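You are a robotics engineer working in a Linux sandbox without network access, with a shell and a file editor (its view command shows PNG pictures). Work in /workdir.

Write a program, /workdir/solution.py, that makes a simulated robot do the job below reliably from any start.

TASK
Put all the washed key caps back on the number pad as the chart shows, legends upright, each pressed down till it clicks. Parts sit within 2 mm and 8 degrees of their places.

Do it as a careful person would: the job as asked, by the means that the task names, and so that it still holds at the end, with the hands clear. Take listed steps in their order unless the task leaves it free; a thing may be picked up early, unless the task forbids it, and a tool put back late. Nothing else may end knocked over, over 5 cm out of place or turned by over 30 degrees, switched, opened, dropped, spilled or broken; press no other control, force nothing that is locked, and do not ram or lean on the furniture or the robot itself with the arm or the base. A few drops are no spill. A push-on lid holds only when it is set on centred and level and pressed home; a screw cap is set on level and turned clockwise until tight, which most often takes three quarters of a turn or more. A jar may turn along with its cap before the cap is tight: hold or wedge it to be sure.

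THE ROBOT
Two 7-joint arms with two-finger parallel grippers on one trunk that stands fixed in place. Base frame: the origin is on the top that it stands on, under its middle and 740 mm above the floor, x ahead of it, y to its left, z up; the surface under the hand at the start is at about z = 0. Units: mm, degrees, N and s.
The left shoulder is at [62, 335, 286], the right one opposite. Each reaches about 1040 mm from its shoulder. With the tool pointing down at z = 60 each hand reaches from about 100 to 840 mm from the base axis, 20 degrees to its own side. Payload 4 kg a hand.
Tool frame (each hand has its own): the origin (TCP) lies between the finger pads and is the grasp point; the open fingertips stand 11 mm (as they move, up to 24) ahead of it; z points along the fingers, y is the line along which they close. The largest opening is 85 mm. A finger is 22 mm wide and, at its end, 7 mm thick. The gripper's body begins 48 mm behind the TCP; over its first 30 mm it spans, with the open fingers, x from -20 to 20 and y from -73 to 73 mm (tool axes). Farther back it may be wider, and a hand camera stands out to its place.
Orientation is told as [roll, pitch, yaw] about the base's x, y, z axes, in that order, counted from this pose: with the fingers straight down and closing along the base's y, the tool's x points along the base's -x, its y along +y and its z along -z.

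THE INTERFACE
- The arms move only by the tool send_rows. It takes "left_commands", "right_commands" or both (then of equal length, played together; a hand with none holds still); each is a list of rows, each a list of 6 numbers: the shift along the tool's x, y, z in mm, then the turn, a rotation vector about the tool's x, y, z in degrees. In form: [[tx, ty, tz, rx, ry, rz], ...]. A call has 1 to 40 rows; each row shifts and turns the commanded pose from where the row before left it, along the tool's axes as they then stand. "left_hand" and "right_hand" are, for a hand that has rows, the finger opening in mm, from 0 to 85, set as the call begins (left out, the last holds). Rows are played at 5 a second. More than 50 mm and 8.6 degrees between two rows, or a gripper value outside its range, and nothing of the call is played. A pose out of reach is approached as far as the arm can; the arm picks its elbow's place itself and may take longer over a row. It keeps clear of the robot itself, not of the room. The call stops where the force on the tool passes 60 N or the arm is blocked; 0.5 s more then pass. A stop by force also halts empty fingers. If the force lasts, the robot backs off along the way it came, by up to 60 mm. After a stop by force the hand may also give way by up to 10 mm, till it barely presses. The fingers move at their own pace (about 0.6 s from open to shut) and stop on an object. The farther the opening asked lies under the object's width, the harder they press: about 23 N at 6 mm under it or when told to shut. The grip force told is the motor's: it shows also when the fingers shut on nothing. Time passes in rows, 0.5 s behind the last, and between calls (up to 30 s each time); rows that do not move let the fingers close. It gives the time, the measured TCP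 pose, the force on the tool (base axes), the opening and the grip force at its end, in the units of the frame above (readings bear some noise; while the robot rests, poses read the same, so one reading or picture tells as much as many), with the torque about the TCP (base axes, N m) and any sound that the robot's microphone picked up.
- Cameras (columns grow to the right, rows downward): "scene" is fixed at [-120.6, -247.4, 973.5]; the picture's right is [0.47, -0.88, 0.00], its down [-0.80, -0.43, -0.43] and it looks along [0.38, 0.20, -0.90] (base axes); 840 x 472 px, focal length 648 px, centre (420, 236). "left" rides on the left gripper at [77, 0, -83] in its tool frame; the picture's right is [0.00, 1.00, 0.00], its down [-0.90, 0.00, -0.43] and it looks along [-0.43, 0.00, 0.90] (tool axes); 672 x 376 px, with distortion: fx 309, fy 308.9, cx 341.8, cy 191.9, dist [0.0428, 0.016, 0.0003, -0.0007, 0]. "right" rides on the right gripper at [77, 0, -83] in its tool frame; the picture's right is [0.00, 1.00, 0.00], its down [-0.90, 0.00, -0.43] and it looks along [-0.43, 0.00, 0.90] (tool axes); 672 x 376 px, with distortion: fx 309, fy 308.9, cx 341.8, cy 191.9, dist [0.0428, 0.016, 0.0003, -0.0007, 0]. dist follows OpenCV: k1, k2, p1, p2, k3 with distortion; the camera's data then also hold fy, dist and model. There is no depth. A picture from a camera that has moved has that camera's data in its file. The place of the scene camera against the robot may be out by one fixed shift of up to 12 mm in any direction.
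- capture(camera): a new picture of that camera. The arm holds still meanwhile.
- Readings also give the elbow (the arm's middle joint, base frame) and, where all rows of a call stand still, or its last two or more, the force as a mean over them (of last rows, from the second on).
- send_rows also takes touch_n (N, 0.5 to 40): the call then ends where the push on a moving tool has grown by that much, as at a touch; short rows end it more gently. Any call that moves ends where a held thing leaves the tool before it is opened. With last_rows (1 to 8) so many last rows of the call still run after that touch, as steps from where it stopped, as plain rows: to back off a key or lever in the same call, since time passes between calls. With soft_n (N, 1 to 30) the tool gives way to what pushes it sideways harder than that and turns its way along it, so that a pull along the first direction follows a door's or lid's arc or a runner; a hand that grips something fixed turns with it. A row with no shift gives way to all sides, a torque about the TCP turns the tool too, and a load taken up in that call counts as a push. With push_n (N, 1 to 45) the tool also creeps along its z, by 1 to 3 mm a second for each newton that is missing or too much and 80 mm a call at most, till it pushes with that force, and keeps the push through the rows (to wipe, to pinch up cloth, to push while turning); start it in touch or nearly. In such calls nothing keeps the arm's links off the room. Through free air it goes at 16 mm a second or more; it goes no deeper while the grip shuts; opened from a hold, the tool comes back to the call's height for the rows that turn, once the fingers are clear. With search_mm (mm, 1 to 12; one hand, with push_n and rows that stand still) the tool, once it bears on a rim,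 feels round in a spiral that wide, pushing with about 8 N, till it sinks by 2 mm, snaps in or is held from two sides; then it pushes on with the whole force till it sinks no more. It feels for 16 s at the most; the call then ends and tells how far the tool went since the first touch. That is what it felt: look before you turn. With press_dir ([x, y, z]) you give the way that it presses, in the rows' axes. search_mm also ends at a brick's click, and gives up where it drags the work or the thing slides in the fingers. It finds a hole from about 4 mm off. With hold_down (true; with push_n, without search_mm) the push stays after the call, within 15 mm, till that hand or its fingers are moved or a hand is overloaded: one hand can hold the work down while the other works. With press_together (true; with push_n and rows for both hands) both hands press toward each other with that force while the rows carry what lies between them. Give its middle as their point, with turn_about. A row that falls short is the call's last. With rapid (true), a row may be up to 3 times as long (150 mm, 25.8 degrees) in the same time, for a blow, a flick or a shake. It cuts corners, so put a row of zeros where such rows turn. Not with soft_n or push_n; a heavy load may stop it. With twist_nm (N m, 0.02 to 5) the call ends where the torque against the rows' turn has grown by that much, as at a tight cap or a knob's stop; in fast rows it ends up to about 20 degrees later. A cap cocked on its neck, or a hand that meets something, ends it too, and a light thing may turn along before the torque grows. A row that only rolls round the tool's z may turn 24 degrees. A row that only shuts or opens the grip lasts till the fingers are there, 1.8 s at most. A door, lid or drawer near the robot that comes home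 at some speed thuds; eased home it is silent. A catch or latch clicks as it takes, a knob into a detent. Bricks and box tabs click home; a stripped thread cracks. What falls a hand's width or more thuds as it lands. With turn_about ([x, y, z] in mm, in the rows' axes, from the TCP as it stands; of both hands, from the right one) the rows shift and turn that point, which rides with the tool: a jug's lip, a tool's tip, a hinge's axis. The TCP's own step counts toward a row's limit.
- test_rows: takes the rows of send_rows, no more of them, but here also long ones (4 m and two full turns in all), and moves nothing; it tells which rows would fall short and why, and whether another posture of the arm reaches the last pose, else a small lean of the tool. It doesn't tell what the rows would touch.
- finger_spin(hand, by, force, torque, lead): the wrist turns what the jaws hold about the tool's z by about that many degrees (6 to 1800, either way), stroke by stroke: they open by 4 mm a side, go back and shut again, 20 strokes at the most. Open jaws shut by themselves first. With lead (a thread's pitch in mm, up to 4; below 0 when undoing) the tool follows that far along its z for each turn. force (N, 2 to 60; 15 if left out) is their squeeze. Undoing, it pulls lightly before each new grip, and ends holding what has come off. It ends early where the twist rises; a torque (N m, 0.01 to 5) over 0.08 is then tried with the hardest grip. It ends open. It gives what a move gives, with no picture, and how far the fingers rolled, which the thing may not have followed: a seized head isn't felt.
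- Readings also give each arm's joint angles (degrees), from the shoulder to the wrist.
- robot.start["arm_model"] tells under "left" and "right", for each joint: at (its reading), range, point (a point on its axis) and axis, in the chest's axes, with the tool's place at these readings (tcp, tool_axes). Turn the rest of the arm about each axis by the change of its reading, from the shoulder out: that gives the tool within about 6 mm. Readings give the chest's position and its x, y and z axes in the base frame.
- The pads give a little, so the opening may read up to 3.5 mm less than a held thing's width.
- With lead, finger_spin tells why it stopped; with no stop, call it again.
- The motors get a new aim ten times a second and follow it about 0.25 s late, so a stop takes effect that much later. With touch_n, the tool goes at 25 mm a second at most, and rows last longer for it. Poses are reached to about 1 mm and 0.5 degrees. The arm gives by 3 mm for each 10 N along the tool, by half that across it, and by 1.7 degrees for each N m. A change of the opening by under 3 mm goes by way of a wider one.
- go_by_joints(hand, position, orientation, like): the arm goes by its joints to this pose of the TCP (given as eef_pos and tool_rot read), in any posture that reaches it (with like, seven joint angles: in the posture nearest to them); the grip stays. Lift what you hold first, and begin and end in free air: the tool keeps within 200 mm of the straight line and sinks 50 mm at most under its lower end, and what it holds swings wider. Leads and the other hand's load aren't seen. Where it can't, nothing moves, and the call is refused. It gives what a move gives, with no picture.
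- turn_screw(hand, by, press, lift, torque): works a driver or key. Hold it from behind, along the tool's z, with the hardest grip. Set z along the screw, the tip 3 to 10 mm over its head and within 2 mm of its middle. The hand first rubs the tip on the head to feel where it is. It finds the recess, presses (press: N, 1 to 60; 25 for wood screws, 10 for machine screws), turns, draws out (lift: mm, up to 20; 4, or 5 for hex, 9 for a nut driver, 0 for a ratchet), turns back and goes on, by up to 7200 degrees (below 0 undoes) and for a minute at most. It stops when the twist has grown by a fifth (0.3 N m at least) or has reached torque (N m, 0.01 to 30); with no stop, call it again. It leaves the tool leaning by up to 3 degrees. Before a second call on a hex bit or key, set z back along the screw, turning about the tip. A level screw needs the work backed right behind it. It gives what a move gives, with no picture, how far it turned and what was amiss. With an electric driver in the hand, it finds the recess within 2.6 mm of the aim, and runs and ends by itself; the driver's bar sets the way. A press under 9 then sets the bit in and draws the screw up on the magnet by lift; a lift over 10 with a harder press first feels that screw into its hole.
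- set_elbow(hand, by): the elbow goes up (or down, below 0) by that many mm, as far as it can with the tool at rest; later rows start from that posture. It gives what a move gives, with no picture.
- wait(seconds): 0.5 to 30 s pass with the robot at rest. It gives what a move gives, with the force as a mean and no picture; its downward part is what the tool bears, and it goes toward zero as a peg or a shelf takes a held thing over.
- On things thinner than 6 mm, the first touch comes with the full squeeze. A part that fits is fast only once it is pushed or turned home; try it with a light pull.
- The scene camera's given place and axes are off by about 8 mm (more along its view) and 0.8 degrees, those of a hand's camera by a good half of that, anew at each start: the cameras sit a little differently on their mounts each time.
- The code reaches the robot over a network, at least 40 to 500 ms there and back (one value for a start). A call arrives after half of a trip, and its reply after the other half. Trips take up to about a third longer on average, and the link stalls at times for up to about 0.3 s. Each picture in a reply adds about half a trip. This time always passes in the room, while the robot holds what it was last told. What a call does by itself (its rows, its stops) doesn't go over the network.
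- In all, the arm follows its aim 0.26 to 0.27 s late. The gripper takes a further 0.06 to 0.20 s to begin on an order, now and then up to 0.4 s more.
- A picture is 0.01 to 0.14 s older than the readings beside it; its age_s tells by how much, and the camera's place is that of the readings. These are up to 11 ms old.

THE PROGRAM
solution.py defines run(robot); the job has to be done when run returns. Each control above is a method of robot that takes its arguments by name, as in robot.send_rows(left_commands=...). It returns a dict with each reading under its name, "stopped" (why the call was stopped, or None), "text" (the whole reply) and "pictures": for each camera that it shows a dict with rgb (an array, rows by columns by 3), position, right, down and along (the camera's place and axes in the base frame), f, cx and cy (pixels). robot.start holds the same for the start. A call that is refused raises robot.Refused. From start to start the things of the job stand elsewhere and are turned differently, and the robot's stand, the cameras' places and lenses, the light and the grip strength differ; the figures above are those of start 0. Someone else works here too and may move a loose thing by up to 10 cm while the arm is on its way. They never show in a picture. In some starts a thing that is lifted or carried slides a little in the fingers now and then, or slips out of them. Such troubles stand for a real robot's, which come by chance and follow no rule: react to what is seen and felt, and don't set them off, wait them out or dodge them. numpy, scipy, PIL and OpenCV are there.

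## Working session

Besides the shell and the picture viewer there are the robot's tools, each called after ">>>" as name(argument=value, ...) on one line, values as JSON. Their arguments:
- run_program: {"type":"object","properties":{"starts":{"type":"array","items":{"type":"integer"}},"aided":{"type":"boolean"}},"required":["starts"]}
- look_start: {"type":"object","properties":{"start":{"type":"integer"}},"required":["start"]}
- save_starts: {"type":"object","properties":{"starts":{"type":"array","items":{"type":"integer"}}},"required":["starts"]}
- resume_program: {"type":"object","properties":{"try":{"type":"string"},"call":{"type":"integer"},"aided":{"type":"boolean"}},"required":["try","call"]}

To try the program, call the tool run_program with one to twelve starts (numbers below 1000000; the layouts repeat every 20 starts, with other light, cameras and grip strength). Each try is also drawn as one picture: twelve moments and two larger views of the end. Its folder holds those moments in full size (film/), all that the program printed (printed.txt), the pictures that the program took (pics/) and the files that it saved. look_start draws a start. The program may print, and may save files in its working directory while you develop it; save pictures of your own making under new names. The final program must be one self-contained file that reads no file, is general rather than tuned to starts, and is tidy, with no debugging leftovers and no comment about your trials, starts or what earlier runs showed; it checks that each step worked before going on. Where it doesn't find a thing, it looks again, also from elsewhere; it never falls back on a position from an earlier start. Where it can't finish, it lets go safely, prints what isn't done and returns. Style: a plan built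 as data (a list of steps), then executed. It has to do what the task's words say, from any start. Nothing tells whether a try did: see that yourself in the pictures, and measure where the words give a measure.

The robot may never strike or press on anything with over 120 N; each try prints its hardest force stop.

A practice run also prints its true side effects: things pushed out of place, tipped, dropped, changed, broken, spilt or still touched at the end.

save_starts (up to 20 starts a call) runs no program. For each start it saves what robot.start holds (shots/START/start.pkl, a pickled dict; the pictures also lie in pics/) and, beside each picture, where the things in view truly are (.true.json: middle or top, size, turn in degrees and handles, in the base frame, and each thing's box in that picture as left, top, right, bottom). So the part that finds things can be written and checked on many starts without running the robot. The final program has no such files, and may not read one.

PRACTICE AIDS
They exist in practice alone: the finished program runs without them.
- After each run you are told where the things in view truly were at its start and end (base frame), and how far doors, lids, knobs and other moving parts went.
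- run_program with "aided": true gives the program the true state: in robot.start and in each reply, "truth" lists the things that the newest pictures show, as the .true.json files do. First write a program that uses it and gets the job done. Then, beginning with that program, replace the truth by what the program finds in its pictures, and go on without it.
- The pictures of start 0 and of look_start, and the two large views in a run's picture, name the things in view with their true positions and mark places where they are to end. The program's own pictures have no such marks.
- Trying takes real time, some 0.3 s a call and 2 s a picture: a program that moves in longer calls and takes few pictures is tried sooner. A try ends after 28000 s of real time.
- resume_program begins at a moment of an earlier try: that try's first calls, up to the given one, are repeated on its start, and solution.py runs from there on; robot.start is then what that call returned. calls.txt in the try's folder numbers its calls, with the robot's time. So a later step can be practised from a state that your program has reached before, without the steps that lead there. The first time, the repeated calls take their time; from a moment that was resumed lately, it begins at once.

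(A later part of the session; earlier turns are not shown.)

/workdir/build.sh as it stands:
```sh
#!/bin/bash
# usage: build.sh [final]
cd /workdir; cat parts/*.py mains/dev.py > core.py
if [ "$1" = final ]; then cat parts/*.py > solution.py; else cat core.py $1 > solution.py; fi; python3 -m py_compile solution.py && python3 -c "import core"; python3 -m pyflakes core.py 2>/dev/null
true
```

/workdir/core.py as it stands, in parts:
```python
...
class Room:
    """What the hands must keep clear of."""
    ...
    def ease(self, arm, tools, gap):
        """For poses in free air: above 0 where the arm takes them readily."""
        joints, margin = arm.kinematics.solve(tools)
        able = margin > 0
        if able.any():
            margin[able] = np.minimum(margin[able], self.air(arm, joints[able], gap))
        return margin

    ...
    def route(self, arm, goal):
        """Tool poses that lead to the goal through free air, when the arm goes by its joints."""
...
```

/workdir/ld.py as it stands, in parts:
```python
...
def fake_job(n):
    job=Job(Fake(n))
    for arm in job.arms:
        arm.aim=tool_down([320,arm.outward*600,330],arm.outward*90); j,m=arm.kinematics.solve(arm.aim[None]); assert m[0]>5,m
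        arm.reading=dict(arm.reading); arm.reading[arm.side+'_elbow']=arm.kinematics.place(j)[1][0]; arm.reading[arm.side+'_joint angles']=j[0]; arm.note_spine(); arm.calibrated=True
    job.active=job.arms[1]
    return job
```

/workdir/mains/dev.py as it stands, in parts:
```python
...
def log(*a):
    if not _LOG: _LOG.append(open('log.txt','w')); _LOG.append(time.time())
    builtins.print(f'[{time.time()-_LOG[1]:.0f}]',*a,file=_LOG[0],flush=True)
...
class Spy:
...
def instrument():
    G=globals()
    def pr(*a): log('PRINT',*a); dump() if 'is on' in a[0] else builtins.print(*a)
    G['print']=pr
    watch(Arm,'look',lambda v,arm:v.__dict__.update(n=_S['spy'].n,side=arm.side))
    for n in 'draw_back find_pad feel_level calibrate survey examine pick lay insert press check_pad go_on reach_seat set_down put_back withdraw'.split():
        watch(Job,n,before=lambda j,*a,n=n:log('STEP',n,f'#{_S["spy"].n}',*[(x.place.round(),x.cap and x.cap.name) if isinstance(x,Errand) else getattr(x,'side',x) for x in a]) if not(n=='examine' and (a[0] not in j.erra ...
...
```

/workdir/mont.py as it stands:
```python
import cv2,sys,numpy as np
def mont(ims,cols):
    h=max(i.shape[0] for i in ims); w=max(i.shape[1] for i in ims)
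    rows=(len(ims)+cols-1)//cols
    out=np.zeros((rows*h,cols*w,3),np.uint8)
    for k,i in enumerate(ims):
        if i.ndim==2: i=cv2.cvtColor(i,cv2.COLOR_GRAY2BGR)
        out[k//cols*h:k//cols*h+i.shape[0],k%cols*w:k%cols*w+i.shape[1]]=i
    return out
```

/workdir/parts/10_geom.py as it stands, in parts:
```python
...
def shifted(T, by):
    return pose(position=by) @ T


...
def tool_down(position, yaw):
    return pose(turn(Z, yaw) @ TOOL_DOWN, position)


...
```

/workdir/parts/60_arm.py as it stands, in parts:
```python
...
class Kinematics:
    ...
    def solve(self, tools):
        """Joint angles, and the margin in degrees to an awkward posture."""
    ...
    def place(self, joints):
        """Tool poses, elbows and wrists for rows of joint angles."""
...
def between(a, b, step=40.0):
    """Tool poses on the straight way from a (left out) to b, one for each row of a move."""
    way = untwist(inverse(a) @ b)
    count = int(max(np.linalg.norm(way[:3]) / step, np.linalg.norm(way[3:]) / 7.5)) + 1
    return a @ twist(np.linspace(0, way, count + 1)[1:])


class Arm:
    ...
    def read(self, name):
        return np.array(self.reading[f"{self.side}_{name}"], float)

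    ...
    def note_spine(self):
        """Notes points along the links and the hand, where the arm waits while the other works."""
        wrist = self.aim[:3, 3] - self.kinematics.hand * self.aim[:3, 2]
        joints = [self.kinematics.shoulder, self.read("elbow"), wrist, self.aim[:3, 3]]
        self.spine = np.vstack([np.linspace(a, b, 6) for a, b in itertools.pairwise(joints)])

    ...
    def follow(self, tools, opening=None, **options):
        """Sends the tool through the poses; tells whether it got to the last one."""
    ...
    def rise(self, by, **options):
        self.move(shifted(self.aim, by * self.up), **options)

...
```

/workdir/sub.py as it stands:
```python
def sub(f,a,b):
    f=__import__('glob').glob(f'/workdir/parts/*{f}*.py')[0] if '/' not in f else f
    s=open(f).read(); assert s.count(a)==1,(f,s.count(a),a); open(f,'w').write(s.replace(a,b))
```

```bash
cd /workdir; cat > t36.py <<'E'
from ld import *
np.set_printoptions(suppress=True,precision=0,linewidth=200)
rng=np.random.default_rng(0)
def put(arm,T):
    j,m=arm.kinematics.solve(T[None]); arm.aim=T
    arm.reading=dict(arm.reading); arm.reading[arm.side+'_elbow']=arm.kinematics.place(j)[1][0]; arm.reading[arm.side+'_joint angles']=j[0]; arm.note_spine(); return m[0]
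for i in range(60):
    job=fake_job(0); job.room=Room(job.arms)
    yl=rng.uniform(-100,400); yr=yl-rng.uniform(240,560)
    P=[np.array([rng.uniform(340,600),y,rng.uniform(340,350)]) for y in (yl,yr)]
    ms=[put(a,tool_down(p,0)) for a,p in zip(job.arms,P)]
    out=[]; t=time.time()
    for arm in sorted(job.arms,key=lambda arm:-arm.aim[1,3]*arm.outward):
        goal=tool_down([320, arm.outward * 600, 330], arm.outward * 90)
        e=job.room.ease(arm,shifted(arm.aim,np.outer([0,140],Z)),85)
        try: out.append((len(job.room.route(arm,goal)),e))
        except Trouble as tr: out.append(('FAIL',e))
        put(arm,goal)
    if any(o[0]!=1 for o in out): print(P,np.array(ms),out,round(time.time()-t,1))
E
python3 t36.py
```

```text
[array([530., 329., 342.]), array([564.,  78., 345.])] [-12. -15.] [(1, array([-12., -12.])), (2, array([-15., -16.]))] 0.0
[array([545., -58., 342.]), array([ 568., -564.,  341.])] [ 5. 13.] [(1, array([ 13., -20.])), (2, array([  5., -17.]))] 0.0
[array([500., -80., 340.]), array([ 527., -554.,  340.])] [11. 14.] [(1, array([ 14., -10.])), (2, array([ 11., -18.]))] 0.0
[array([360., -95., 347.]), array([ 411., -452.,  347.])] [21.  7.] [(1, array([7., 4.])), (2, array([ 21., -14.]))] 0.0
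[array([565., 372., 341.]), array([439.,  91., 344.])] [-7. 16.] [(1, array([-7., -7.])), (2, array([ 16., -20.]))] 0.0
[array([566., -63., 346.]), array([ 469., -326.,  342.])] [-15. -11.] [(1, array([-11., -11.])), (2, array([-15., -17.]))] 0.0
```

```bash
cd /workdir; python3 - <<'E'
from sub import sub
sub('80_job','''        """Takes both hands from wherever they start to their parking places."""
        for arm in self.arms:
            arm.rise(max(340 - arm.aim[2, 3], 0))
''','''        """Lifts both hands over the charts, as far as they reach, and takes them to their parking places."""
        for arm in self.arms:
            arm.follow(between(arm.aim, shifted(arm.aim, max(340 - arm.aim[2, 3], 0) * Z)))
''')
sub('80_job','''        except Trouble as trouble:
            print(f"Trouble in the step''','''        except (Trouble, job.robot.Refused, ValueError, cv2.error) as trouble:
            print(f"Trouble in the step''')
E
python3 - <<'E'
import re
s=open('/workdir/mains/dev.py').read()
s=s.replace("    def pr(*a): log('PRINT',*a);","    def pr(*a):\n        import sys\n        if sys.exc_info()[0] not in (None,Trouble): log(traceback.format_exc())\n        log('PRINT',*a);")
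open('/workdir/mains/dev.py','w').write(s)
E
./build.sh
```

```text
(no output)
```

>>> run_program(starts=[100,102,104,105,106,107,109,112,115,117,118,108])

```text
start 100: the program ran to its end; ended at 1331 s after 494 calls; force stops 0; side effects: none; picture: runs/023_start100/film.png
truly, at the start (base frame, mm): lock key cap middle [105.0, 36.0, 9.0], turned 56.0 degrees; slash key cap middle [110.0, -136.0, 9.0], turned -129.0 degrees; star key cap middle [277.0, -409.0, 9.0], turned -177.0 degrees; back key cap middle [221.0, -13.0, 14.0], turned -24.0 degrees; seven key cap middle [404.0, -18.0, 9.0], turned 42.0 degrees; eight key cap middle [145.0, 41.0, 9.0], turned 7.0 degrees; nine key cap middle [137.0, -31.0, 9.0], turned -173.0 degrees; minus key cap middle [450.0, 84.0, 9.0], turned 89.0 degrees; four key cap middle [164.0, 6.0, 9.0], turned 3.0 degrees; five key cap middle [179.0, -136.0, 9.0], turned -144.0 degrees; six key cap middle [488.0, 106.0, 9.0], turned 156.0 degrees; plus key cap middle [314.0, -374.0, 9.0], turned -134.0 degrees; one key cap middle [405.0, -220.0, 9.0], turned -105.0 degrees; two key cap middle [186.0, -276.0, 9.0], turned 19.0 degrees; three key cap middle [195.0, -81.0, 9.0], turned -169.0 degrees; enter key cap middle [363.0, -404.0, 9.0], turned 96.0 degrees
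truly, at the end (base frame, mm): lock key cap middle [340.0, -82.0, 17.0], turned -89.0 degrees; slash key cap middle [340.0, -101.0, 17.0], turned -89.0 degrees; star key cap middle [340.0, -120.0, 17.0], turned -89.0 degrees; back key cap middle [341.0, -139.0, 17.0], turned -89.0 degrees; seven key cap middle [321.0, -82.0, 17.0], turned -89.0 degrees; eight key cap middle [321.0, -101.0, 17.0], turned -89.0 degrees; nine key cap middle [321.0, -120.0, 17.0], turned -89.0 degrees; minus key cap middle [322.0, -139.0, 17.0], turned -89.0 degrees; four key cap middle [302.0, -83.0, 17.0], turned -89.0 degrees; five key cap middle [302.0, -102.0, 17.0], turned -90.0 degrees; six key cap middle [302.0, -121.0, 17.0], turned -89.0 degrees; plus key cap middle [303.0, -140.0, 17.0], turned -89.0 degrees; one key cap middle [283.0, -83.0, 17.0], turned -87.0 degrees; two key cap middle [283.0, -102.0, 17.0], turned -89.0 degrees; three key cap middle [283.0, -121.0, 17.0], turned -89.0 degrees; enter key cap middle [274.0, -140.0, 17.0], turned -89.0 degrees
All caps are on the pad.

start 102: the program ran to its end; ended at 2300 s after 899 calls; force stops 0; side effects: none; picture: runs/023_start102/film.png
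truly, at the start (base frame, mm): lock key cap middle [179.0, 74.0, 9.0], turned 151.0 degrees; slash key cap middle [411.0, -181.0, 9.0], turned -66.0 degrees; star key cap middle [404.0, 11.0, 9.0], turned 75.0 degrees; back key cap middle [404.0, 149.0, 9.0], turned -130.0 degrees; seven key cap middle [385.0, -128.0, 8.0], turned 105.0 degrees; eight key cap middle [408.0, 234.0, 9.0], turned -13.0 degrees; nine key cap middle [172.0, -15.0, 9.0], turned -92.0 degrees; minus key cap middle [185.0, 149.0, 9.0], turned 118.0 degrees; four key cap middle [162.0, 129.0, 9.0], turned -25.0 degrees; five key cap middle [311.0, -296.0, 9.0], turned -120.0 degrees; six key cap middle [149.0, 34.0, 9.0], turned -98.0 degrees; plus key cap middle [132.0, -286.0, 9.0], turned 130.0 degrees; one key cap middle [135.0, -84.0, 9.0], turned 27.0 degrees; two key cap middle [117.0, 195.0, 9.0], turned -126.0 degrees; three key cap middle [247.0, -282.0, 9.0], turned 162.0 degrees; enter key cap middle [191.0, -65.0, 9.0], turned -48.0 degrees
truly, at the end (base frame, mm): lock key cap middle [341.0, 17.0, 17.0], turned -90.0 degrees; slash key cap middle [341.0, -2.0, 17.0], turned -90.0 degrees; star key cap middle [341.0, -22.0, 17.0], turned -89.0 degrees; back key cap middle [341.0, -41.0, 17.0], turned -89.0 degrees; seven key cap middle [322.0, 16.0, 17.0], turned -89.0 degrees; eight key cap middle [322.0, -3.0, 17.0], turned -90.0 degrees; nine key cap middle [322.0, -22.0, 17.0], turned -90.0 degrees; minus key cap middle [322.0, -41.0, 17.0], turned -90.0 degrees; four key cap middle [303.0, 16.0, 17.0], turned -90.0 degrees; five key cap middle [303.0, -3.0, 17.0], turned -89.0 degrees; six key cap middle [303.0, -22.0, 17.0], turned -90.0 degrees; plus key cap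 middle [303.0, -41.0, 17.0], turned -89.0 degrees; one key cap middle [284.0, 16.0, 17.0], turned -90.0 degrees; two key cap middle [284.0, -3.0, 17.0], turned -89.0 degrees; three key cap middle [284.0, -22.0, 17.0], turned -90.0 degrees; enter key cap middle [275.0, -41.0, 17.0], turned -90.0 degrees
Trouble in the step pick: the left arm stopped on its way (stopped in row 3 (left hand): the held thing left the tool; the commanded pose is now the measured one).
Trouble in the step insert: the right arm stopped on its way (stopped (right hand): the held thing left the tool; the commanded pose is now the measured one).
Trouble in the step insert: the cap sits badly in the fingers.
Trouble in the step insert: the cap slipped out of the fingers.
These seats don't look right: 3
Trouble in the step insert: the left arm stopped on its way (stopped (left hand): the held thing left the tool; the commanded pose is now the measured one).
All caps are on the pad.

start 104: the program ran to its end; ended at 1647 s after 553 calls; force stops 0; side effects: none; picture: runs/023_start104/film.png
truly, at the start (base frame, mm): lock key cap middle [418.0, 80.0, 9.0], turned -168.0 degrees; slash key cap middle [451.0, -391.0, 9.0], turned -100.0 degrees; star key cap middle [396.0, -185.0, 9.0], turned -30.0 degrees; back key cap middle [155.0, 56.0, 9.0], turned 59.0 degrees; seven key cap middle [148.0, -120.0, 9.0], turned 69.0 degrees; eight key cap middle [414.0, 43.0, 9.0], turned 74.0 degrees; nine key cap middle [255.0, -377.0, 9.0], turned 148.0 degrees; minus key cap middle [72.0, -72.0, 9.0], turned -100.0 degrees; four key cap middle [168.0, -170.0, 9.0], turned 89.0 degrees; five key cap middle [219.0, -61.0, 9.0], turned -158.0 degrees; six key cap middle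 [294.0, -29.0, 14.0], turned -167.0 degrees; plus key cap middle [131.0, -294.0, 9.0], turned -177.0 degrees; one key cap middle [240.0, -169.0, 9.0], turned -179.0 degrees; two key cap middle [190.0, -134.0, 9.0], turned 78.0 degrees; three key cap middle [386.0, -382.0, 9.0], turned 18.0 degrees; enter key cap middle [109.0, -182.0, 9.0], turned -144.0 degrees
truly, at the end (base frame, mm): lock key cap middle [339.0, -80.0, 17.0], turned -88.0 degrees; slash key cap middle [339.0, -99.0, 17.0], turned -88.0 degrees; star key cap middle [340.0, -118.0, 17.0], turned -88.0 degrees; back key cap middle [340.0, -137.0, 17.0], turned -88.0 degrees; seven key cap middle [320.0, -80.0, 17.0], turned -89.0 degrees; eight key cap middle [320.0, -100.0, 17.0], turned -88.0 degrees; nine key cap middle [321.0, -119.0, 17.0], turned -89.0 degrees; minus key cap middle [321.0, -138.0, 17.0], turned -89.0 degrees; four key cap middle [301.0, -81.0, 17.0], turned -89.0 degrees; five key cap middle [301.0, -100.0, 17.0], turned -87.0 degrees; six key cap middle [302.0, -119.0, 17.0], turned -87.0 degrees; plus key cap middle [302.0, -138.0, 17.0], turned -89.0 degrees; one key cap middle [282.0, -82.0, 17.0], turned -88.0 degrees; two key cap middle [282.0, -101.0, 17.0], turned -88.0 degrees; three key cap middle [283.0, -120.0, 17.0], turned -88.0 degrees; enter key cap middle [274.0, -139.0, 17.0], turned -88.0 degrees
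All caps are on the pad.

start 105: the program ran to its end; ended at 1527 s after 541 calls; force stops 0; side effects: none; picture: runs/023_start105/film.png
truly, at the start (base frame, mm): lock key cap middle [221.0, 166.0, 9.0], turned 31.0 degrees; slash key cap middle [204.0, -402.0, 9.0], turned 107.0 degrees; star key cap middle [305.0, -179.0, 9.0], turned 140.0 degrees; back key cap middle [420.0, 52.0, 9.0], turned -34.0 degrees; seven key cap middle [418.0, 0.0, 9.0], turned -152.0 degrees; eight key cap middle [173.0, -242.0, 9.0], turned -123.0 degrees; nine key cap middle [116.0, -152.0, 9.0], turned -116.0 degrees; minus key cap middle [184.0, -198.0, 9.0], turned -171.0 degrees; four key cap middle [199.0, -62.0, 9.0], turned -176.0 degrees; five key cap middle [410.0, -386.0, 9.0], turned 137.0 degrees; six key cap middle [140.0, -12.0, 9.0], turned -172.0 degrees; plus key cap middle [254.0, -396.0, 9.0], turned -45.0 degrees; one key cap middle [251.0, -179.0, 9.0], turned 178.0 degrees; two key cap middle [165.0, 102.0, 9.0], turned 167.0 degrees; three key cap middle [393.0, -126.0, 9.0], turned 91.0 degrees; enter key cap middle [159.0, -299.0, 9.0], turned -42.0 degrees
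truly, at the end (base frame, mm): lock key cap middle [337.0, -83.0, 17.0], turned -91.0 degrees; slash key cap middle [337.0, -103.0, 17.0], turned -90.0 degrees; star key cap middle [337.0, -122.0, 17.0], turned -91.0 degrees; back key cap middle [337.0, -141.0, 17.0], turned -90.0 degrees; seven key cap middle [318.0, -83.0, 17.0], turned -90.0 degrees; eight key cap middle [318.0, -102.0, 17.0], turned -90.0 degrees; nine key cap middle [318.0, -121.0, 17.0], turned -90.0 degrees; minus key cap middle [318.0, -140.0, 17.0], turned -90.0 degrees; four key cap middle [299.0, -83.0, 17.0], turned -90.0 degrees; five key cap middle [299.0, -102.0, 17.0], turned -90.0 degrees; six key cap middle [299.0, -121.0, 17.0], turned -91.0 degrees; plus key cap middle [299.0, -140.0, 17.0], turned -91.0 degrees; one key cap middle [280.0, -83.0, 17.0], turned -91.0 degrees; two key cap middle [280.0, -102.0, 17.0], turned -91.0 degrees; three key cap middle [280.0, -121.0, 17.0], turned -90.0 degrees; enter key cap middle [270.0, -140.0, 17.0], turned -91.0 degrees
All caps are on the pad.

start 106: the program ran to its end; ended at 2204 s after 853 calls; force stops 0; side effects: none; picture: runs/023_start106/film.png
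truly, at the start (base frame, mm): lock key cap middle [110.0, 36.0, 9.0], turned -32.0 degrees; slash key cap middle [444.0, -305.0, 9.0], turned -101.0 degrees; star key cap middle [316.0, -301.0, 9.0], turned 21.0 degrees; back key cap middle [322.0, 280.0, 9.0], turned -110.0 degrees; seven key cap middle [97.0, -132.0, 9.0], turned -173.0 degrees; eight key cap middle [195.0, 258.0, 9.0], turned -117.0 degrees; nine key cap middle [91.0, -49.0, 9.0], turned 59.0 degrees; minus key cap middle [432.0, 38.0, 9.0], turned 63.0 degrees; four key cap middle [406.0, 147.0, 9.0], turned 12.0 degrees; five key cap middle [416.0, -213.0, 9.0], turned -16.0 degrees; six key cap middle [437.0, 256.0, 9.0], turned -29.0 degrees; plus key cap middle [327.0, -346.0, 9.0], turned 5.0 degrees; one key cap middle [148.0, 28.0, 9.0], turned 102.0 degrees; two key cap middle [188.0, 117.0, 9.0], turned 103.0 degrees; three key cap middle [384.0, -327.0, 9.0], turned -45.0 degrees; enter key cap middle [251.0, -91.0, 14.0], turned 81.0 degrees
truly, at the end (base frame, mm): lock key cap middle [339.0, 20.0, 17.0], turned -90.0 degrees; slash key cap middle [339.0, 1.0, 17.0], turned -90.0 degrees; star key cap middle [339.0, -18.0, 17.0], turned -90.0 degrees; back key cap middle [339.0, -37.0, 17.0], turned -91.0 degrees; seven key cap middle [320.0, 20.0, 17.0], turned -90.0 degrees; eight key cap middle [320.0, 1.0, 17.0], turned -90.0 degrees; nine key cap middle [320.0, -18.0, 17.0], turned -90.0 degrees; minus key cap middle [320.0, -37.0, 17.0], turned -90.0 degrees; four key cap middle [301.0, 20.0, 17.0], turned -91.0 degrees; five key cap middle [301.0, 1.0, 17.0], turned -90.0 degrees; six key cap middle [301.0, -18.0, 17.0], turned -91.0 degrees; plus key cap middle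 [301.0, -37.0, 17.0], turned -90.0 degrees; one key cap middle [281.0, 20.0, 17.0], turned -90.0 degrees; two key cap middle [282.0, 1.0, 17.0], turned -90.0 degrees; three key cap middle [282.0, -18.0, 17.0], turned -90.0 degrees; enter key cap middle [272.0, -37.0, 17.0], turned -90.0 degrees
Trouble in the step insert: the cap slipped out of the fingers.
Trying another view: the left arm stopped on its way (stopped (left hand): the held thing left the tool; the commanded pose is now the measured one).
These seats don't look right: 1, 4
Trouble in the step insert: the cap sits badly in the fingers.
Trouble in the step lay: the cap slipped out of the fingers.
These seats don't look right: Num Lock
Trouble in the step insert: the left arm stopped on its way (stopped (left hand): the held thing left the tool; the commanded pose is now the measured one).
Trouble in the step insert: the left arm stopped on its way (stopped (left hand): the held thing left the tool; the commanded pose is now the measured one).
All caps are on the pad.

start 107: the program ran to its end; ended at 2097 s after 772 calls; force stops 0; side effects: none; picture: runs/023_start107/film.png
truly, at the start (base frame, mm): lock key cap middle [167.0, 103.0, 9.0], turned -32.0 degrees; star key cap middle [95.0, -108.0, 9.0], turned -100.0 degrees; back key cap middle [397.0, 119.0, 9.0], turned 153.0 degrees; seven key cap middle [138.0, 31.0, 9.0], turned 99.0 degrees; eight key cap middle [158.0, 148.0, 9.0], turned 106.0 degrees; nine key cap middle [402.0, -69.0, 9.0], turned -179.0 degrees; minus key cap middle [175.0, 59.0, 9.0], turned -87.0 degrees; five key cap middle [237.0, -84.0, 9.0], turned 119.0 degrees; six key cap middle [163.0, -26.0, 9.0], turned -70.0 degrees; plus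 key cap middle [406.0, -184.0, 9.0], turned 12.0 degrees; one key cap middle [355.0, -331.0, 9.0], turned 125.0 degrees; two key cap middle [406.0, 1.0, 9.0], turned 113.0 degrees; three key cap middle [186.0, -253.0, 9.0], turned 161.0 degrees; enter key cap middle [385.0, -237.0, 9.0], turned -125.0 degrees; zero key cap middle [358.0, 239.0, 9.0], turned 80.0 degrees; point key cap middle [194.0, 195.0, 9.0], turned -46.0 degrees
truly, at the end (base frame, mm): lock key cap middle [340.0, 19.0, 17.0], turned -91.0 degrees; slash key cap middle [340.0, 0.0, 17.0], turned -91.0 degrees; star key cap middle [339.0, -19.0, 17.0], turned -91.0 degrees; back key cap middle [339.0, -38.0, 17.0], turned -91.0 degrees; seven key cap middle [321.0, 19.0, 17.0], turned -91.0 degrees; eight key cap middle [321.0, 0.0, 17.0], turned -91.0 degrees; nine key cap middle [320.0, -19.0, 17.0], turned -91.0 degrees; minus key cap middle [320.0, -38.0, 17.0], turned -91.0 degrees; four key cap middle [302.0, 20.0, 17.0], turned -91.0 degrees; five key cap middle [302.0, 1.0, 17.0], turned -91.0 degrees; six key cap middle [301.0, -18.0, 17.0], turned -90.0 degrees; plus key cap middle [301.0, -37.0, 17.0], turned -91.0 degrees; one key cap middle [283.0, 20.0, 17.0], turned -91.0 degrees; two key cap middle [282.0, 1.0, 17.0], turned -91.0 degrees; three key cap middle [282.0, -18.0, 17.0], turned -92.0 degrees; enter key cap middle [272.0, -36.0, 17.0], turned -90.0 degrees
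Trouble in the step insert: the right arm stopped on its way (stopped (right hand): the held thing left the tool; the commanded pose is now the measured one).
These seats don't look right: +, 6
Trouble in the step lay: the cap slipped out of the fingers.
Trouble in the step pick: the right arm stopped on its way (stopped in row 2 (right hand): the held thing left the tool; the commanded pose is now the measured one).
Trouble in the step insert: the cap slipped out of the fingers.
Trying another view: the left arm stopped on its way (stopped (left hand): the held thing left the tool; the commanded pose is now the measured one).
Trying another view: the right arm finds no free way.
All caps are on the pad.

start 109: the program ran to its end; ended at 1669 s after 658 calls; force stops 0; side effects: none; picture: runs/023_start109/film.png
truly, at the start (base frame, mm): lock key cap middle [183.0, 135.0, 9.0], turned 115.0 degrees; slash key cap middle [404.0, -128.0, 9.0], turned -123.0 degrees; star key cap middle [354.0, -270.0, 9.0], turned -78.0 degrees; back key cap middle [230.0, 263.0, 9.0], turned 180.0 degrees; seven key cap middle [275.0, -319.0, 9.0], turned 66.0 degrees; eight key cap middle [142.0, -10.0, 9.0], turned 58.0 degrees; nine key cap middle [431.0, -57.0, 9.0], turned 103.0 degrees; minus key cap middle [272.0, 270.0, 9.0], turned -29.0 degrees; four key cap middle [372.0, 84.0, 14.0], turned 42.0 degrees; five key cap middle [286.0, -68.0, 9.0], turned -10.0 degrees; six key cap middle [434.0, 2.0, 9.0], turned -33.0 degrees; plus key cap middle [477.0, -307.0, 9.0], turned 109.0 degrees; one key cap middle [98.0, -143.0, 9.0], turned 143.0 degrees; two key cap middle [205.0, 10.0, 9.0], turned 63.0 degrees; three key cap middle [183.0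, 77.0, 9.0], turned -39.0 degrees; enter key cap middle [157.0, -263.0, 9.0], turned 70.0 degrees
truly, at the end (base frame, mm): lock key cap middle [339.0, 19.0, 17.0], turned -90.0 degrees; slash key cap middle [339.0, 0.0, 17.0], turned -91.0 degrees; star key cap middle [339.0, -19.0, 17.0], turned -89.0 degrees; back key cap middle [339.0, -38.0, 17.0], turned -91.0 degrees; seven key cap middle [320.0, 19.0, 17.0], turned -90.0 degrees; eight key cap middle [320.0, 0.0, 17.0], turned -91.0 degrees; nine key cap middle [320.0, -19.0, 17.0], turned -91.0 degrees; minus key cap middle [320.0, -38.0, 17.0], turned -90.0 degrees; four key cap middle [301.0, 19.0, 17.0], turned -91.0 degrees; five key cap middle [301.0, 0.0, 17.0], turned -91.0 degrees; six key cap middle [301.0, -19.0, 17.0], turned -89.0 degrees; plus key cap middle [301.0, -38.0, 17.0], turned -91.0 degrees; one key cap middle [282.0, 19.0, 17.0], turned -90.0 degrees; two key cap middle [282.0, 0.0, 17.0], turned -90.0 degrees; three key cap middle [282.0, -19.0, 17.0], turned -89.0 degrees; enter key cap middle [272.0, -38.0, 17.0], turned -90.0 degrees
All caps are on the pad.

start 112: the program ran to its end; ended at 1407 s after 555 calls; force stops 0; side effects: none; picture: runs/023_start112/film.png
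truly, at the start (base frame, mm): lock key cap middle [360.0, 162.0, 9.0], turned -127.0 degrees; slash key cap middle [198.0, -73.0, 9.0], turned -58.0 degrees; star key cap middle [404.0, -65.0, 9.0], turned 73.0 degrees; back key cap middle [254.0, 158.0, 9.0], turned -164.0 degrees; seven key cap middle [133.0, -88.0, 9.0], turned 169.0 degrees; eight key cap middle [386.0, 74.0, 9.0], turned -126.0 degrees; nine key cap middle [168.0, -32.0, 9.0], turned 95.0 degrees; minus key cap middle [152.0, -226.0, 9.0], turned 163.0 degrees; four key cap middle [410.0, -241.0, 9.0], turned 16.0 degrees; five key cap middle [170.0, -287.0, 9.0], turned -126.0 degrees; six key cap middle [105.0, 175.0, 9.0], turned -38.0 degrees; plus key cap middle [212.0, -128.0, 9.0], turned 153.0 degrees; one key cap middle [347.0, -371.0, 9.0], turned 97.0 degrees; two key cap middle [404.0, -128.0, 9.0], turned 158.0 degrees; three key cap middle [254.0, -437.0, 9.0], turned -133.0 degrees; enter key cap middle [422.0, -381.0, 9.0], turned 107.0 degrees
truly, at the end (base frame, mm): lock key cap middle [339.0, -82.0, 17.0], turned -90.0 degrees; slash key cap middle [339.0, -101.0, 17.0], turned -90.0 degrees; star key cap middle [339.0, -120.0, 17.0], turned -90.0 degrees; back key cap middle [339.0, -139.0, 17.0], turned -91.0 degrees; seven key cap middle [320.0, -82.0, 17.0], turned -90.0 degrees; eight key cap middle [320.0, -101.0, 17.0], turned -90.0 degrees; nine key cap middle [320.0, -120.0, 17.0], turned -90.0 degrees; minus key cap middle [320.0, -139.0, 17.0], turned -90.0 degrees; four key cap middle [301.0, -82.0, 17.0], turned -91.0 degrees; five key cap middle [301.0, -101.0, 17.0], turned -91.0 degrees; six key cap middle [301.0, -120.0, 17.0], turned -91.0 degrees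; plus key cap middle [301.0, -139.0, 17.0], turned -91.0 degrees; one key cap middle [282.0, -81.0, 17.0], turned -90.0 degrees; two key cap middle [282.0, -100.0, 17.0], turned -90.0 degrees; three key cap middle [282.0, -120.0, 17.0], turned -91.0 degrees; enter key cap middle [272.0, -138.0, 17.0], turned -90.0 degrees
All caps are on the pad.

start 115: the program ran to its end; ended at 1611 s after 608 calls; force stops 0; side effects: none; picture: runs/023_start115/film.png
truly, at the start (base frame, mm): lock key cap middle [219.0, -59.0, 9.0], turned 63.0 degrees; slash key cap middle [393.0, -171.0, 9.0], turned 98.0 degrees; star key cap middle [170.0, -233.0, 9.0], turned 141.0 degrees; back key cap middle [145.0, 6.0, 9.0], turned -46.0 degrees; seven key cap middle [318.0, -67.0, 9.0], turned 50.0 degrees; eight key cap middle [175.0, 171.0, 9.0], turned 42.0 degrees; nine key cap middle [394.0, -209.0, 9.0], turned -170.0 degrees; minus key cap middle [223.0, 259.0, 9.0], turned 159.0 degrees; four key cap middle [80.0, 47.0, 9.0], turned 43.0 degrees; five key cap middle [440.0, -285.0, 9.0], turned 77.0 degrees; six key cap middle [389.0, 37.0, 9.0], turned -18.0 degrees; plus key cap middle [181.0, -169.0, 9.0], turned -32.0 degrees; one key cap middle [323.0, -293.0, 9.0], turned 165.0 degrees; two key cap middle [104.0, 122.0, 9.0], turned 52.0 degrees; three key cap middle [124.0, -157.0, 9.0], turned 150.0 degrees; enter key cap middle [123.0, -218.0, 9.0], turned 140.0 degrees
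truly, at the end (base frame, mm): lock key cap middle [339.0, 21.0, 17.0], turned -89.0 degrees; slash key cap middle [340.0, 2.0, 17.0], turned -89.0 degrees; star key cap middle [340.0, -17.0, 17.0], turned -89.0 degrees; back key cap middle [340.0, -36.0, 17.0], turned -88.0 degrees; seven key cap middle [320.0, 21.0, 17.0], turned -89.0 degrees; eight key cap middle [320.0, 2.0, 17.0], turned -90.0 degrees; nine key cap middle [321.0, -17.0, 17.0], turned -89.0 degrees; minus key cap middle [321.0, -36.0, 17.0], turned -89.0 degrees; four key cap middle [301.0, 21.0, 17.0], turned -90.0 degrees; five key cap middle [301.0, 1.0, 17.0], turned -90.0 degrees; six key cap middle [302.0, -18.0, 17.0], turned -89.0 degrees; plus key cap middle [302.0, -37.0, 17.0], turned -89.0 degrees; one key cap middle [282.0, 20.0, 17.0], turned -90.0 degrees; two key cap middle [282.0, 1.0, 17.0], turned -89.0 degrees; three key cap middle [283.0, -18.0, 17.0], turned -89.0 degrees; enter key cap middle [273.0, -37.0, 17.0], turned -89.0 degrees
All caps are on the pad.

start 117: the program ran to its end; ended at 2170 s after 786 calls; force stops 0; side effects: none; picture: runs/023_start117/film.png
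truly, at the start (base frame, mm): lock key cap middle [114.0, 28.0, 9.0], turned 154.0 degrees; slash key cap middle [217.0, -139.0, 9.0], turned -53.0 degrees; star key cap middle [283.0, -412.0, 9.0], turned -150.0 degrees; back key cap middle [433.0, 63.0, 9.0], turned -140.0 degrees; seven key cap middle [417.0, -139.0, 9.0], turned -11.0 degrees; eight key cap middle [147.0, -59.0, 9.0], turned -60.0 degrees; nine key cap middle [150.0, -394.0, 9.0], turned 117.0 degrees; minus key cap middle [147.0, -102.0, 9.0], turned -134.0 degrees; four key cap middle [143.0, 114.0, 9.0], turned 7.0 degrees; five key cap middle [397.0, -90.0, 9.0], turned -64.0 degrees; six key cap middle [170.0, 24.0, 9.0], turned -8.0 degrees; plus key cap middle [225.0, -430.0, 9.0], turned -176.0 degrees; one key cap middle [187.0, -64.0, 9.0], turned -153.0 degrees; two key cap middle [433.0, 137.0, 9.0], turned 43.0 degrees; three key cap middle [372.0, -306.0, 14.0], turned 137.0 degrees; enter key cap middle [93.0, -237.0, 9.0], turned 131.0 degrees
truly, at the end (base frame, mm): lock key cap middle [337.0, -82.0, 17.0], turned -89.0 degrees; slash key cap middle [338.0, -101.0, 17.0], turned -88.0 degrees; star key cap middle [338.0, -120.0, 17.0], turned -88.0 degrees; back key cap middle [339.0, -139.0, 17.0], turned -89.0 degrees; seven key cap middle [318.0, -82.0, 17.0], turned -89.0 degrees; eight key cap middle [319.0, -101.0, 17.0], turned -89.0 degrees; nine key cap middle [319.0, -120.0, 17.0], turned -89.0 degrees; minus key cap middle [319.0, -139.0, 17.0], turned -89.0 degrees; four key cap middle [299.0, -82.0, 17.0], turned -89.0 degrees; five key cap middle [300.0, -101.0, 17.0], turned -89.0 degrees; six key cap middle [300.0, -120.0, 17.0], turned -89.0 degrees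; plus key cap middle [300.0, -139.0, 17.0], turned -89.0 degrees; one key cap middle [280.0, -83.0, 17.0], turned -89.0 degrees; two key cap middle [281.0, -102.0, 17.0], turned -89.0 degrees; three key cap middle [281.0, -121.0, 17.0], turned -89.0 degrees; enter key cap middle [272.0, -140.0, 17.0], turned -89.0 degrees
Trouble in the step insert: the cap slipped out of the fingers.
Trouble in the step pick: the fingers met something on their way down.
All caps are on the pad.

start 118: the program ran to its end; ended at 1566 s after 609 calls; force stops 0; side effects: none; picture: runs/023_start118/film.png
truly, at the start (base frame, mm): lock key cap middle [155.0, 63.0, 9.0], turned -153.0 degrees; slash key cap middle [409.0, -230.0, 9.0], turned 84.0 degrees; star key cap middle [236.0, -325.0, 9.0], turned 76.0 degrees; back key cap middle [199.0, 158.0, 9.0], turned 78.0 degrees; seven key cap middle [130.0, -83.0, 9.0], turned 130.0 degrees; eight key cap middle [201.0, -38.0, 9.0], turned -96.0 degrees; nine key cap middle [239.0, -288.0, 9.0], turned -171.0 degrees; minus key cap middle [417.0, -27.0, 9.0], turned -19.0 degrees; four key cap middle [204.0, 37.0, 9.0], turned 78.0 degrees; five key cap middle [399.0, -136.0, 9.0], turned 57.0 degrees; six key cap middle [288.0, 268.0, 9.0], turned 104.0 degrees; plus key cap middle [130.0, -157.0, 9.0], turned -101.0 degrees; one key cap middle [403.0, 23.0, 9.0], turned -137.0 degrees; two key cap middle [104.0, 25.0, 9.0], turned -8.0 degrees; three key cap middle [296.0, -338.0, 9.0], turned 39.0 degrees; enter key cap middle [142.0, -30.0, 9.0], turned -51.0 degrees
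truly, at the end (base frame, mm): lock key cap middle [340.0, 18.0, 17.0], turned -92.0 degrees; slash key cap middle [339.0, -1.0, 17.0], turned -92.0 degrees; star key cap middle [338.0, -20.0, 17.0], turned -92.0 degrees; back key cap middle [337.0, -39.0, 17.0], turned -91.0 degrees; seven key cap middle [321.0, 19.0, 17.0], turned -91.0 degrees; eight key cap middle [320.0, 0.0, 17.0], turned -92.0 degrees; nine key cap middle [319.0, -19.0, 17.0], turned -92.0 degrees; minus key cap middle [318.0, -38.0, 17.0], turned -92.0 degrees; four key cap middle [302.0, 19.0, 17.0], turned -91.0 degrees; five key cap middle [301.0, 0.0, 17.0], turned -92.0 degrees; six key cap middle [300.0, -19.0, 17.0], turned -92.0 degrees; plus key cap middle [299.0, -38.0, 17.0], turned -91.0 degrees; one key cap middle [282.0, 20.0, 17.0], turned -92.0 degrees; two key cap middle [282.0, 1.0, 17.0], turned -92.0 degrees; three key cap middle [281.0, -18.0, 17.0], turned -92.0 degrees; enter key cap middle [271.0, -37.0, 17.0], turned -92.0 degrees
Trouble in the step insert: the left arm stopped on its way (stopped (left hand): the held thing left the tool; the commanded pose is now the measured one).
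All caps are on the pad.

start 108: the program ran to its end; ended at 1762 s after 649 calls; force stops 0; side effects: none; picture: runs/023_start108/film.png
truly, at the start (base frame, mm): lock key cap middle [350.0, 36.0, 9.0], turned 122.0 degrees; star key cap middle [363.0, -356.0, 9.0], turned -158.0 degrees; back key cap middle [71.0, 72.0, 9.0], turned -17.0 degrees; eight key cap middle [301.0, 109.0, 9.0], turned 67.0 degrees; nine key cap middle [90.0, -161.0, 9.0], turned -161.0 degrees; minus key cap middle [358.0, -177.0, 9.0], turned -17.0 degrees; four key cap middle [141.0, 75.0, 9.0], turned -8.0 degrees; five key cap middle [119.0, -106.0, 9.0], turned -169.0 degrees; six key cap middle [350.0, -100.0, 9.0], turned 93.0 degrees; plus key cap middle [134.0, -184.0, 9.0], turned -55.0 degrees; one key cap middle [374.0, -280.0, 9.0], turned -123.0 degrees; two key cap middle [63.0, -49.0, 9.0], turned 147.0 degrees; three key cap middle [295.0, -427.0, 9.0], turned -2.0 degrees; zero key cap middle [191.0, 108.0, 9.0], turned -62.0 degrees; point key cap middle [366.0, -221.0, 9.0], turned 48.0 degrees; key chart middle [521.0, -168.0, 133.0], turned -84.0 degrees
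truly, at the end (base frame, mm): lock key cap middle [289.0, -131.0, 17.0], turned -89.0 degrees; slash key cap middle [289.0, -151.0, 17.0], turned -91.0 degrees; star key cap middle [289.0, -170.0, 17.0], turned -89.0 degrees; back key cap middle [289.0, -189.0, 17.0], turned -89.0 degrees; seven key cap middle [270.0, -132.0, 17.0], turned -89.0 degrees; eight key cap middle [270.0, -151.0, 17.0], turned -90.0 degrees; nine key cap middle [270.0, -170.0, 17.0], turned -90.0 degrees; minus key cap middle [270.0, -189.0, 17.0], turned -89.0 degrees; four key cap middle [250.0, -132.0, 17.0], turned -89.0 degrees; five key cap middle [251.0, -151.0, 17.0], turned -90.0 degrees; six key cap middle [251.0, -170.0, 17.0], turned -89.0 degrees; plus key cap middle [251.0, -189.0, 17.0], turned -89.0 degrees; one key cap middle [231.0, -132.0, 17.0], turned -90.0 degrees; two key cap middle [232.0, -151.0, 17.0], turned -89.0 degrees; three key cap middle [232.0, -170.0, 17.0], turned -89.0 degrees; enter key cap middle [222.0, -189.0, 17.0], turned -89.0 degrees
All caps are on the pad.
```

```bash
cd /workdir; grep -B14 -A6 "Trying another view: the left arm stopped" runs/023_start106/log.txt runs/023_start107/log.txt -h | cut -c1-230; grep -B8 -A8 "finds no free way" runs/023_start107/log.txt runs/022_start68/log.txt -h | cut -c1-200
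```

```text
[503]   #105 send l 3 hand=25 t=336.1 1.1s [258.5 125.3  66.3] [   0.2   -0.1 -165.1] F [ 0.8 -0.6 -0.6] gap 25.6   
[504]   #106 go_b l   t=339.8 1.5s [269.6 128.6 101.3] [  -0.2    0.  -105.8] F [ 0.1 -1.4 -0.5] gap 25.6   dj 2 
[510]   seen Back square [269.5 128.7  22. ] tilt 0.0 m 0.85 sh 0.82 st 0.00 sc 23.6
[510]  again [-0.2  0.   0.   0.   0.   1.2]
[512]   #108 send l 16 ch_n=3 t=345.1 1.6s [269.6 129.   51.7] [  -0.3    0.  -104.5] F [ 0.5 -0.4  0.2] gap 25.1   
[512]  lower 0.4 miss [0.12 0.27]
[513]   #109 send l 3 hand=0 t=346.6 0.8s [269.5 129.2  51.5] [  -0.3    0.  -104.5] F [-0.5 -0.1  0. ] gap 16.1   
[513]   #110 send l 2  t=347.6 0.6s [269.  128.3 101.7] [   0.    -0.1 -104.4] F [0.2 0.1 0.8] gap 16.1   
[513] STEP insert #110 (array([270., 129.,  22.]), 'Back')
[515]   #111 go_b l   t=349.8 1.4s [339.  -36.9  76.2] [ -0.1  -0.2 -90.1] F [-0.6 -0.6  0.1] gap 0.0   dj 2 
[515] PRINT Trouble in the step insert: the cap slipped out of the fingers.
[515] STEP check_pad #112
[516]   keys go_by_joints ['stopped', 'text', 'clock', 'chest position', 'chest axes', 'stopped (left hand)', 'pictures']
[516]   #113 go_b l   t=350.8 0.3s [339.2 -36.7  76.7] [ -0.1  -0.3 -90.1] F [-0.6 -0.4 -1.1] gap 0.0 stopped (left hand): the held thing left the tool; the commanded pose is now the measured one  dj 8 stopped (left hand): the hel
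[516] PRINT Trying another view: the left arm stopped on its way (stopped (left hand): the held thing left the tool; the commanded pose is now the measured one).
[516]   #114 go_b l   t=352.1 0.5s [299.2 -14.3  81.9] [  -0.1   -0.2 -104.8] F [ 1.  -0.5  0.5] gap 0.0   dj 2 
[517]   #115 send l 3 hand=85 t=353.9 0.6s [299.3 -14.3  81.6] [  -0.1   -0.1 -104.8] F [-0.7  0.2 -0.2] gap 84.6   
[518]  track True [-0.6 -1.2  0.1 -0.   0.  -0.7] 17/18 ['4'] 0.0s
[520]   #117 go_b l   t=361.0 2.1s [296.   -6.9  81.7] [ -0.2   0.  135. ] F [ 0.3 -0.2  0.8] gap 84.6   dj 1 
[521]  track True [ 0.   0.1 -0.1  0.  -0.   0.1] 17/18 ['4'] 0.0s
[521] PRINT These seats don't look right: 1, 4
--
[1011]   #417 send l 19 ch_n=3 t=1135.8 1.6s [  95.1 -107.4   88.4] [ 0.2 -0.2 -9.3] F [ 0.3 -0.5  0.2] gap 25.2   
[1013]   seen * square [  94.3 -108.7    9. ] tilt 0.0 m 0.97 sh 0.74 st 0.00 sc 24.6
[1013]  again [-1.5 -0.8  0.   0.   0.  -0.3]
[1014]   #419 send l 16 ch_n=3 t=1140.5 1.4s [  94.7 -108.6   39. ] [ 0.2 -0.2 -9.8] F [ 1.2 -0.2  0.5] gap 25.2   
[1015]   #420 send l 1 ch_n=3 t=1141.5 0.4s [  94.4 -108.7   38. ] [ 0.2 -0.2 -9.8] F [ 0.2  0.3 -0.5] gap 25.2   
[1015]  lower -0.3 miss [ 0.07 -0.04]
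[1015]   #421 send l 3 hand=0 t=1143.3 0.8s [  94.4 -108.7   38. ] [ 0.2 -0.2 -9.8] F [-0.7 -0.3  0.4] gap 15.8   
[1016]   #422 send l 4  t=1145.0 1.0s [  95.  -108.6  179.8] [-0.1  0.2 -9.8] F [ 0.2 -0.7 -0.7] gap 15.8   
[1016] STEP insert #422 (array([  96., -108.,    9.]), '*')
[1018]   #423 go_b l   t=1147.5 1.4s [341.1 -18.6  76.1] [0.  0.2 0.2] F [-0.5  0.5 -0.2] gap 0.0   dj 1 
[1019] PRINT Trouble in the step insert: the cap slipped out of the fingers.
[1019] STEP check_pad #424
[1019]   keys go_by_joints ['stopped', 'text', 'clock', 'chest position', 'chest axes', 'stopped (left hand)', 'pictures']
[1019]   #425 go_b l   t=1148.9 0.6s [341.  -18.5  75.8] [0.  0.1 0.2] F [0.2 0.3 0.1] gap 0.0 stopped (left hand): the held thing left the tool; the commanded pose is now the measured one  dj 5 stopped (left hand): the held thing
[1019] PRINT Trying another view: the left arm stopped on its way (stopped (left hand): the held thing left the tool; the commanded pose is now the measured one).
[1020]   #426 go_b l   t=1150.6 0.7s [308.  -10.4  90.4] [ -0.2   0.  -14.9] F [0.  0.4 0.1] gap 0.0   dj 2 
[1021]   #427 send l 3 hand=85 t=1152.7 1.1s [308.1 -10.4  90.6] [ -0.2   0.  -14.9] F [-0.3  0.6 -0.5] gap 84.9   
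[1023]  track True [-0.9 -0.8  0.   0.  -0.  -0.4] 18/18 [] 0.2s
[1025]   #429 go_b l   t=1160.8 2.4s [299.7  -4.4  90.2] [  0.2   0.  105.1] F [-0.4 -0.3  1. ] gap 84.9   dj 1 
[1026]  track True [-0.1  0.  -0.1  0.   0.  -0.1] 18/18 [] 0.2s
[1026] STEP examine #430 (array([  96., -108.,    9.]), '*')
[1343] PRINT 6 is on.
[1343] STEP examine #629 (array([ 24., -80.,  13.]), None)
[1344]   #630 go_b l   t=1701.3 0.9s [ 78.9 -94.4  64.2] [  0.  15. -15.] F [-0.4 -0.1  0. ] gap 0.0   dj 0 
[1344]   #631 send l 3 hand=85 t=1703.2 0.7s [ 79.  -94.1  63.9] [ -0.1  15.1 -14.9] F [0.6 0.2 1.1] gap 85.3   
[1347]   #633 go_b l   t=1709.0 2.0s [359.7 440.1 200.4] [ 0.1  0.1 45.2] F [-0.6 -0.7 -0.5] gap 85.3   dj 1 
[1348]   #634 go_b l   t=1711.3 0.9s [320.  600.8 330.4] [ 0.   0.1 90. ] F [-0.2  0.3  0.1] gap 85.3   dj 4 
[1351]   #635 go_b r   t=1720.5 3.1s [ 230.4 -109.7  110.5] [ -0.1 -30.1 165. ] F [-0.5 -0.3 -0.3] gap 84.8   dj 1 
[1352]   #636 go_b r   t=1722.6 0.8s [ 74.6 -95.5  92. ] [  0.  -30.1 164.8] F [0.1 0.  0.1] gap 84.8   dj 2 
[1356] PRINT Trying another view: the right arm finds no free way.
[1358]   #638 go_b r   t=1730.2 2.1s [ 230.  -110.2  110.1] [  0.    0.1 -90.1] F [-0.3  0.1 -0.3] gap 84.8   dj 2 
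[1360]   #639 go_b r   t=1736.2 2.1s [ 74.9 -96.1 142.2] [-0.2 -0.2 45. ] F [ 0.   0.2 -0.4] gap 84.8   dj 4 
[1361]   #640 go_b r   t=1738.2 0.7s [  -3.1 -103.7  149.5] [-0.2 -0.3 45. ] F [ 0.2 -0.1  0.7] gap 84.8   dj 6 
[1368]   #642 go_b r   t=1742.5 1.4s [ -5.7 -97.8 150.1] [ 0.1 -0.2 30.1] F [ 0.4 -1.3  1.4] gap 84.8   dj 5 
[1370]  identify 4 None square [ 20.5 -83.7   8.8] tilt 96.8 m 0.00 sh 0.60 st 0.49 sc 12.4 6.6s
[1377]  grip left SLANT lean 40 hold [-19.4   8.3  -5.7] open 29.294082110261325 hover 105 cost 23.2 neighbours [] 7.0s
[1377] STEP pick #643 (array([ 20., -84.,   9.]), None)
[1381]   #644 go_b r   t=1753.5 3.0s [  -2.5 -104.6  149.6] [ 0.1 -0.1 45. ] F [-0.1  0.  -0.6] gap 84.8   dj 7 
--
[1153]   #557 go_b l   t=1424.4 0.7s [339.9 154.7 174.8] [  0.   15.1 -89.8] F [-0.3  0.5  0. ] gap 84.7   dj 0 
[1155]   #559 go_b l   t=1429.9 2.0s [ 459.5 -105.2  175.2] [ -0.2   0.  179.8] F [-0.2  0.6 -1.3] gap 84.7   dj 1 
[1160]   #561 go_b l   t=1439.7 3.7s [159.9  24.3 175.3] [ 0.  14.9  0.2] F [-0.3 -0.2 -0.8] gap 84.7   dj 5 
[1168]  survey 2 21 [(110, 162, 0.88), (204, 98, 1.0), (10, -556, 0.71), (62, -42, 0.83), (86, -558, 0.71), (186, 122, 0.79), (422, 144, 0.5), (136, 146, 0.79), (354, 144, 0.58), (246, -566, 1.0), (14
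[1168] STEP examine #562 (array([110., 162.,  13.]), None)
[1172]   #563 go_b l   t=1450.1 3.2s [111.7 159.  137.7] [ -0.2  14.9 -29.7] F [-0.3  0.7  0. ] gap 84.7   dj 1 
[1176]   #565 go_b l   t=1458.7 3.3s [111.7 102.7 123.1] [  0.1 -14.7  89.9] F [-0.4  0.5  0.7] gap 84.7   dj 1 
[1179]   #567 go_b l   t=1462.1 1.4s [156.8 136.9 142.2] [ -0.1 -30.  150.1] F [ 0.   0.6 -0.3] gap 84.7   dj 1 
[1186] PRINT Trying another view: the left arm finds no free way.
[1189]   #569 go_b l   t=1472.1 3.2s [ 94.7 150.9 151.8] [  0.  -15.1  30. ] F [-0.1 -0.5 -0.1] gap 84.7   dj 7 
[1191]  identify 4 None wide [129.7 167.4   9. ] tilt 180.0 m 0.00 sh 0.35 st 0.25 sc 3.2 9.1s
[1191] STEP examine #570 (array([204.,  98.,  13.]), None)
[1195]   #571 go_b l   t=1483.4 4.0s [192.   60.3 114.7] [  -0.2    0.  -105.1] F [-0.3  0.1  0.6] gap 84.7   dj 2 
[1196]   #572 go_b l   t=1484.7 0.7s [191.5  59.9  63.9] [  -0.3    0.  -105.2] F [-0.5 -0.4  0.2] gap 84.7   dj 3 
[1200]   #574 go_b l   t=1491.7 2.9s [230.2  -0.3 110.2] [ -0.2   0.  135. ] F [0.  0.8 0. ] gap 84.7   dj 2 
[1201]   #575 go_b l   t=1493.8 0.9s [212.3  74.5  83.7] [  0.  -15.1 105.2] F [-0.2 -0.6 -0.5] gap 84.7   dj 2 
[1202]  identify 2 0 wide [191.4 108.3   9. ] tilt 0.0 m 0.96 sh 0.85 st 0.00 sc 42.9 1.1s
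```

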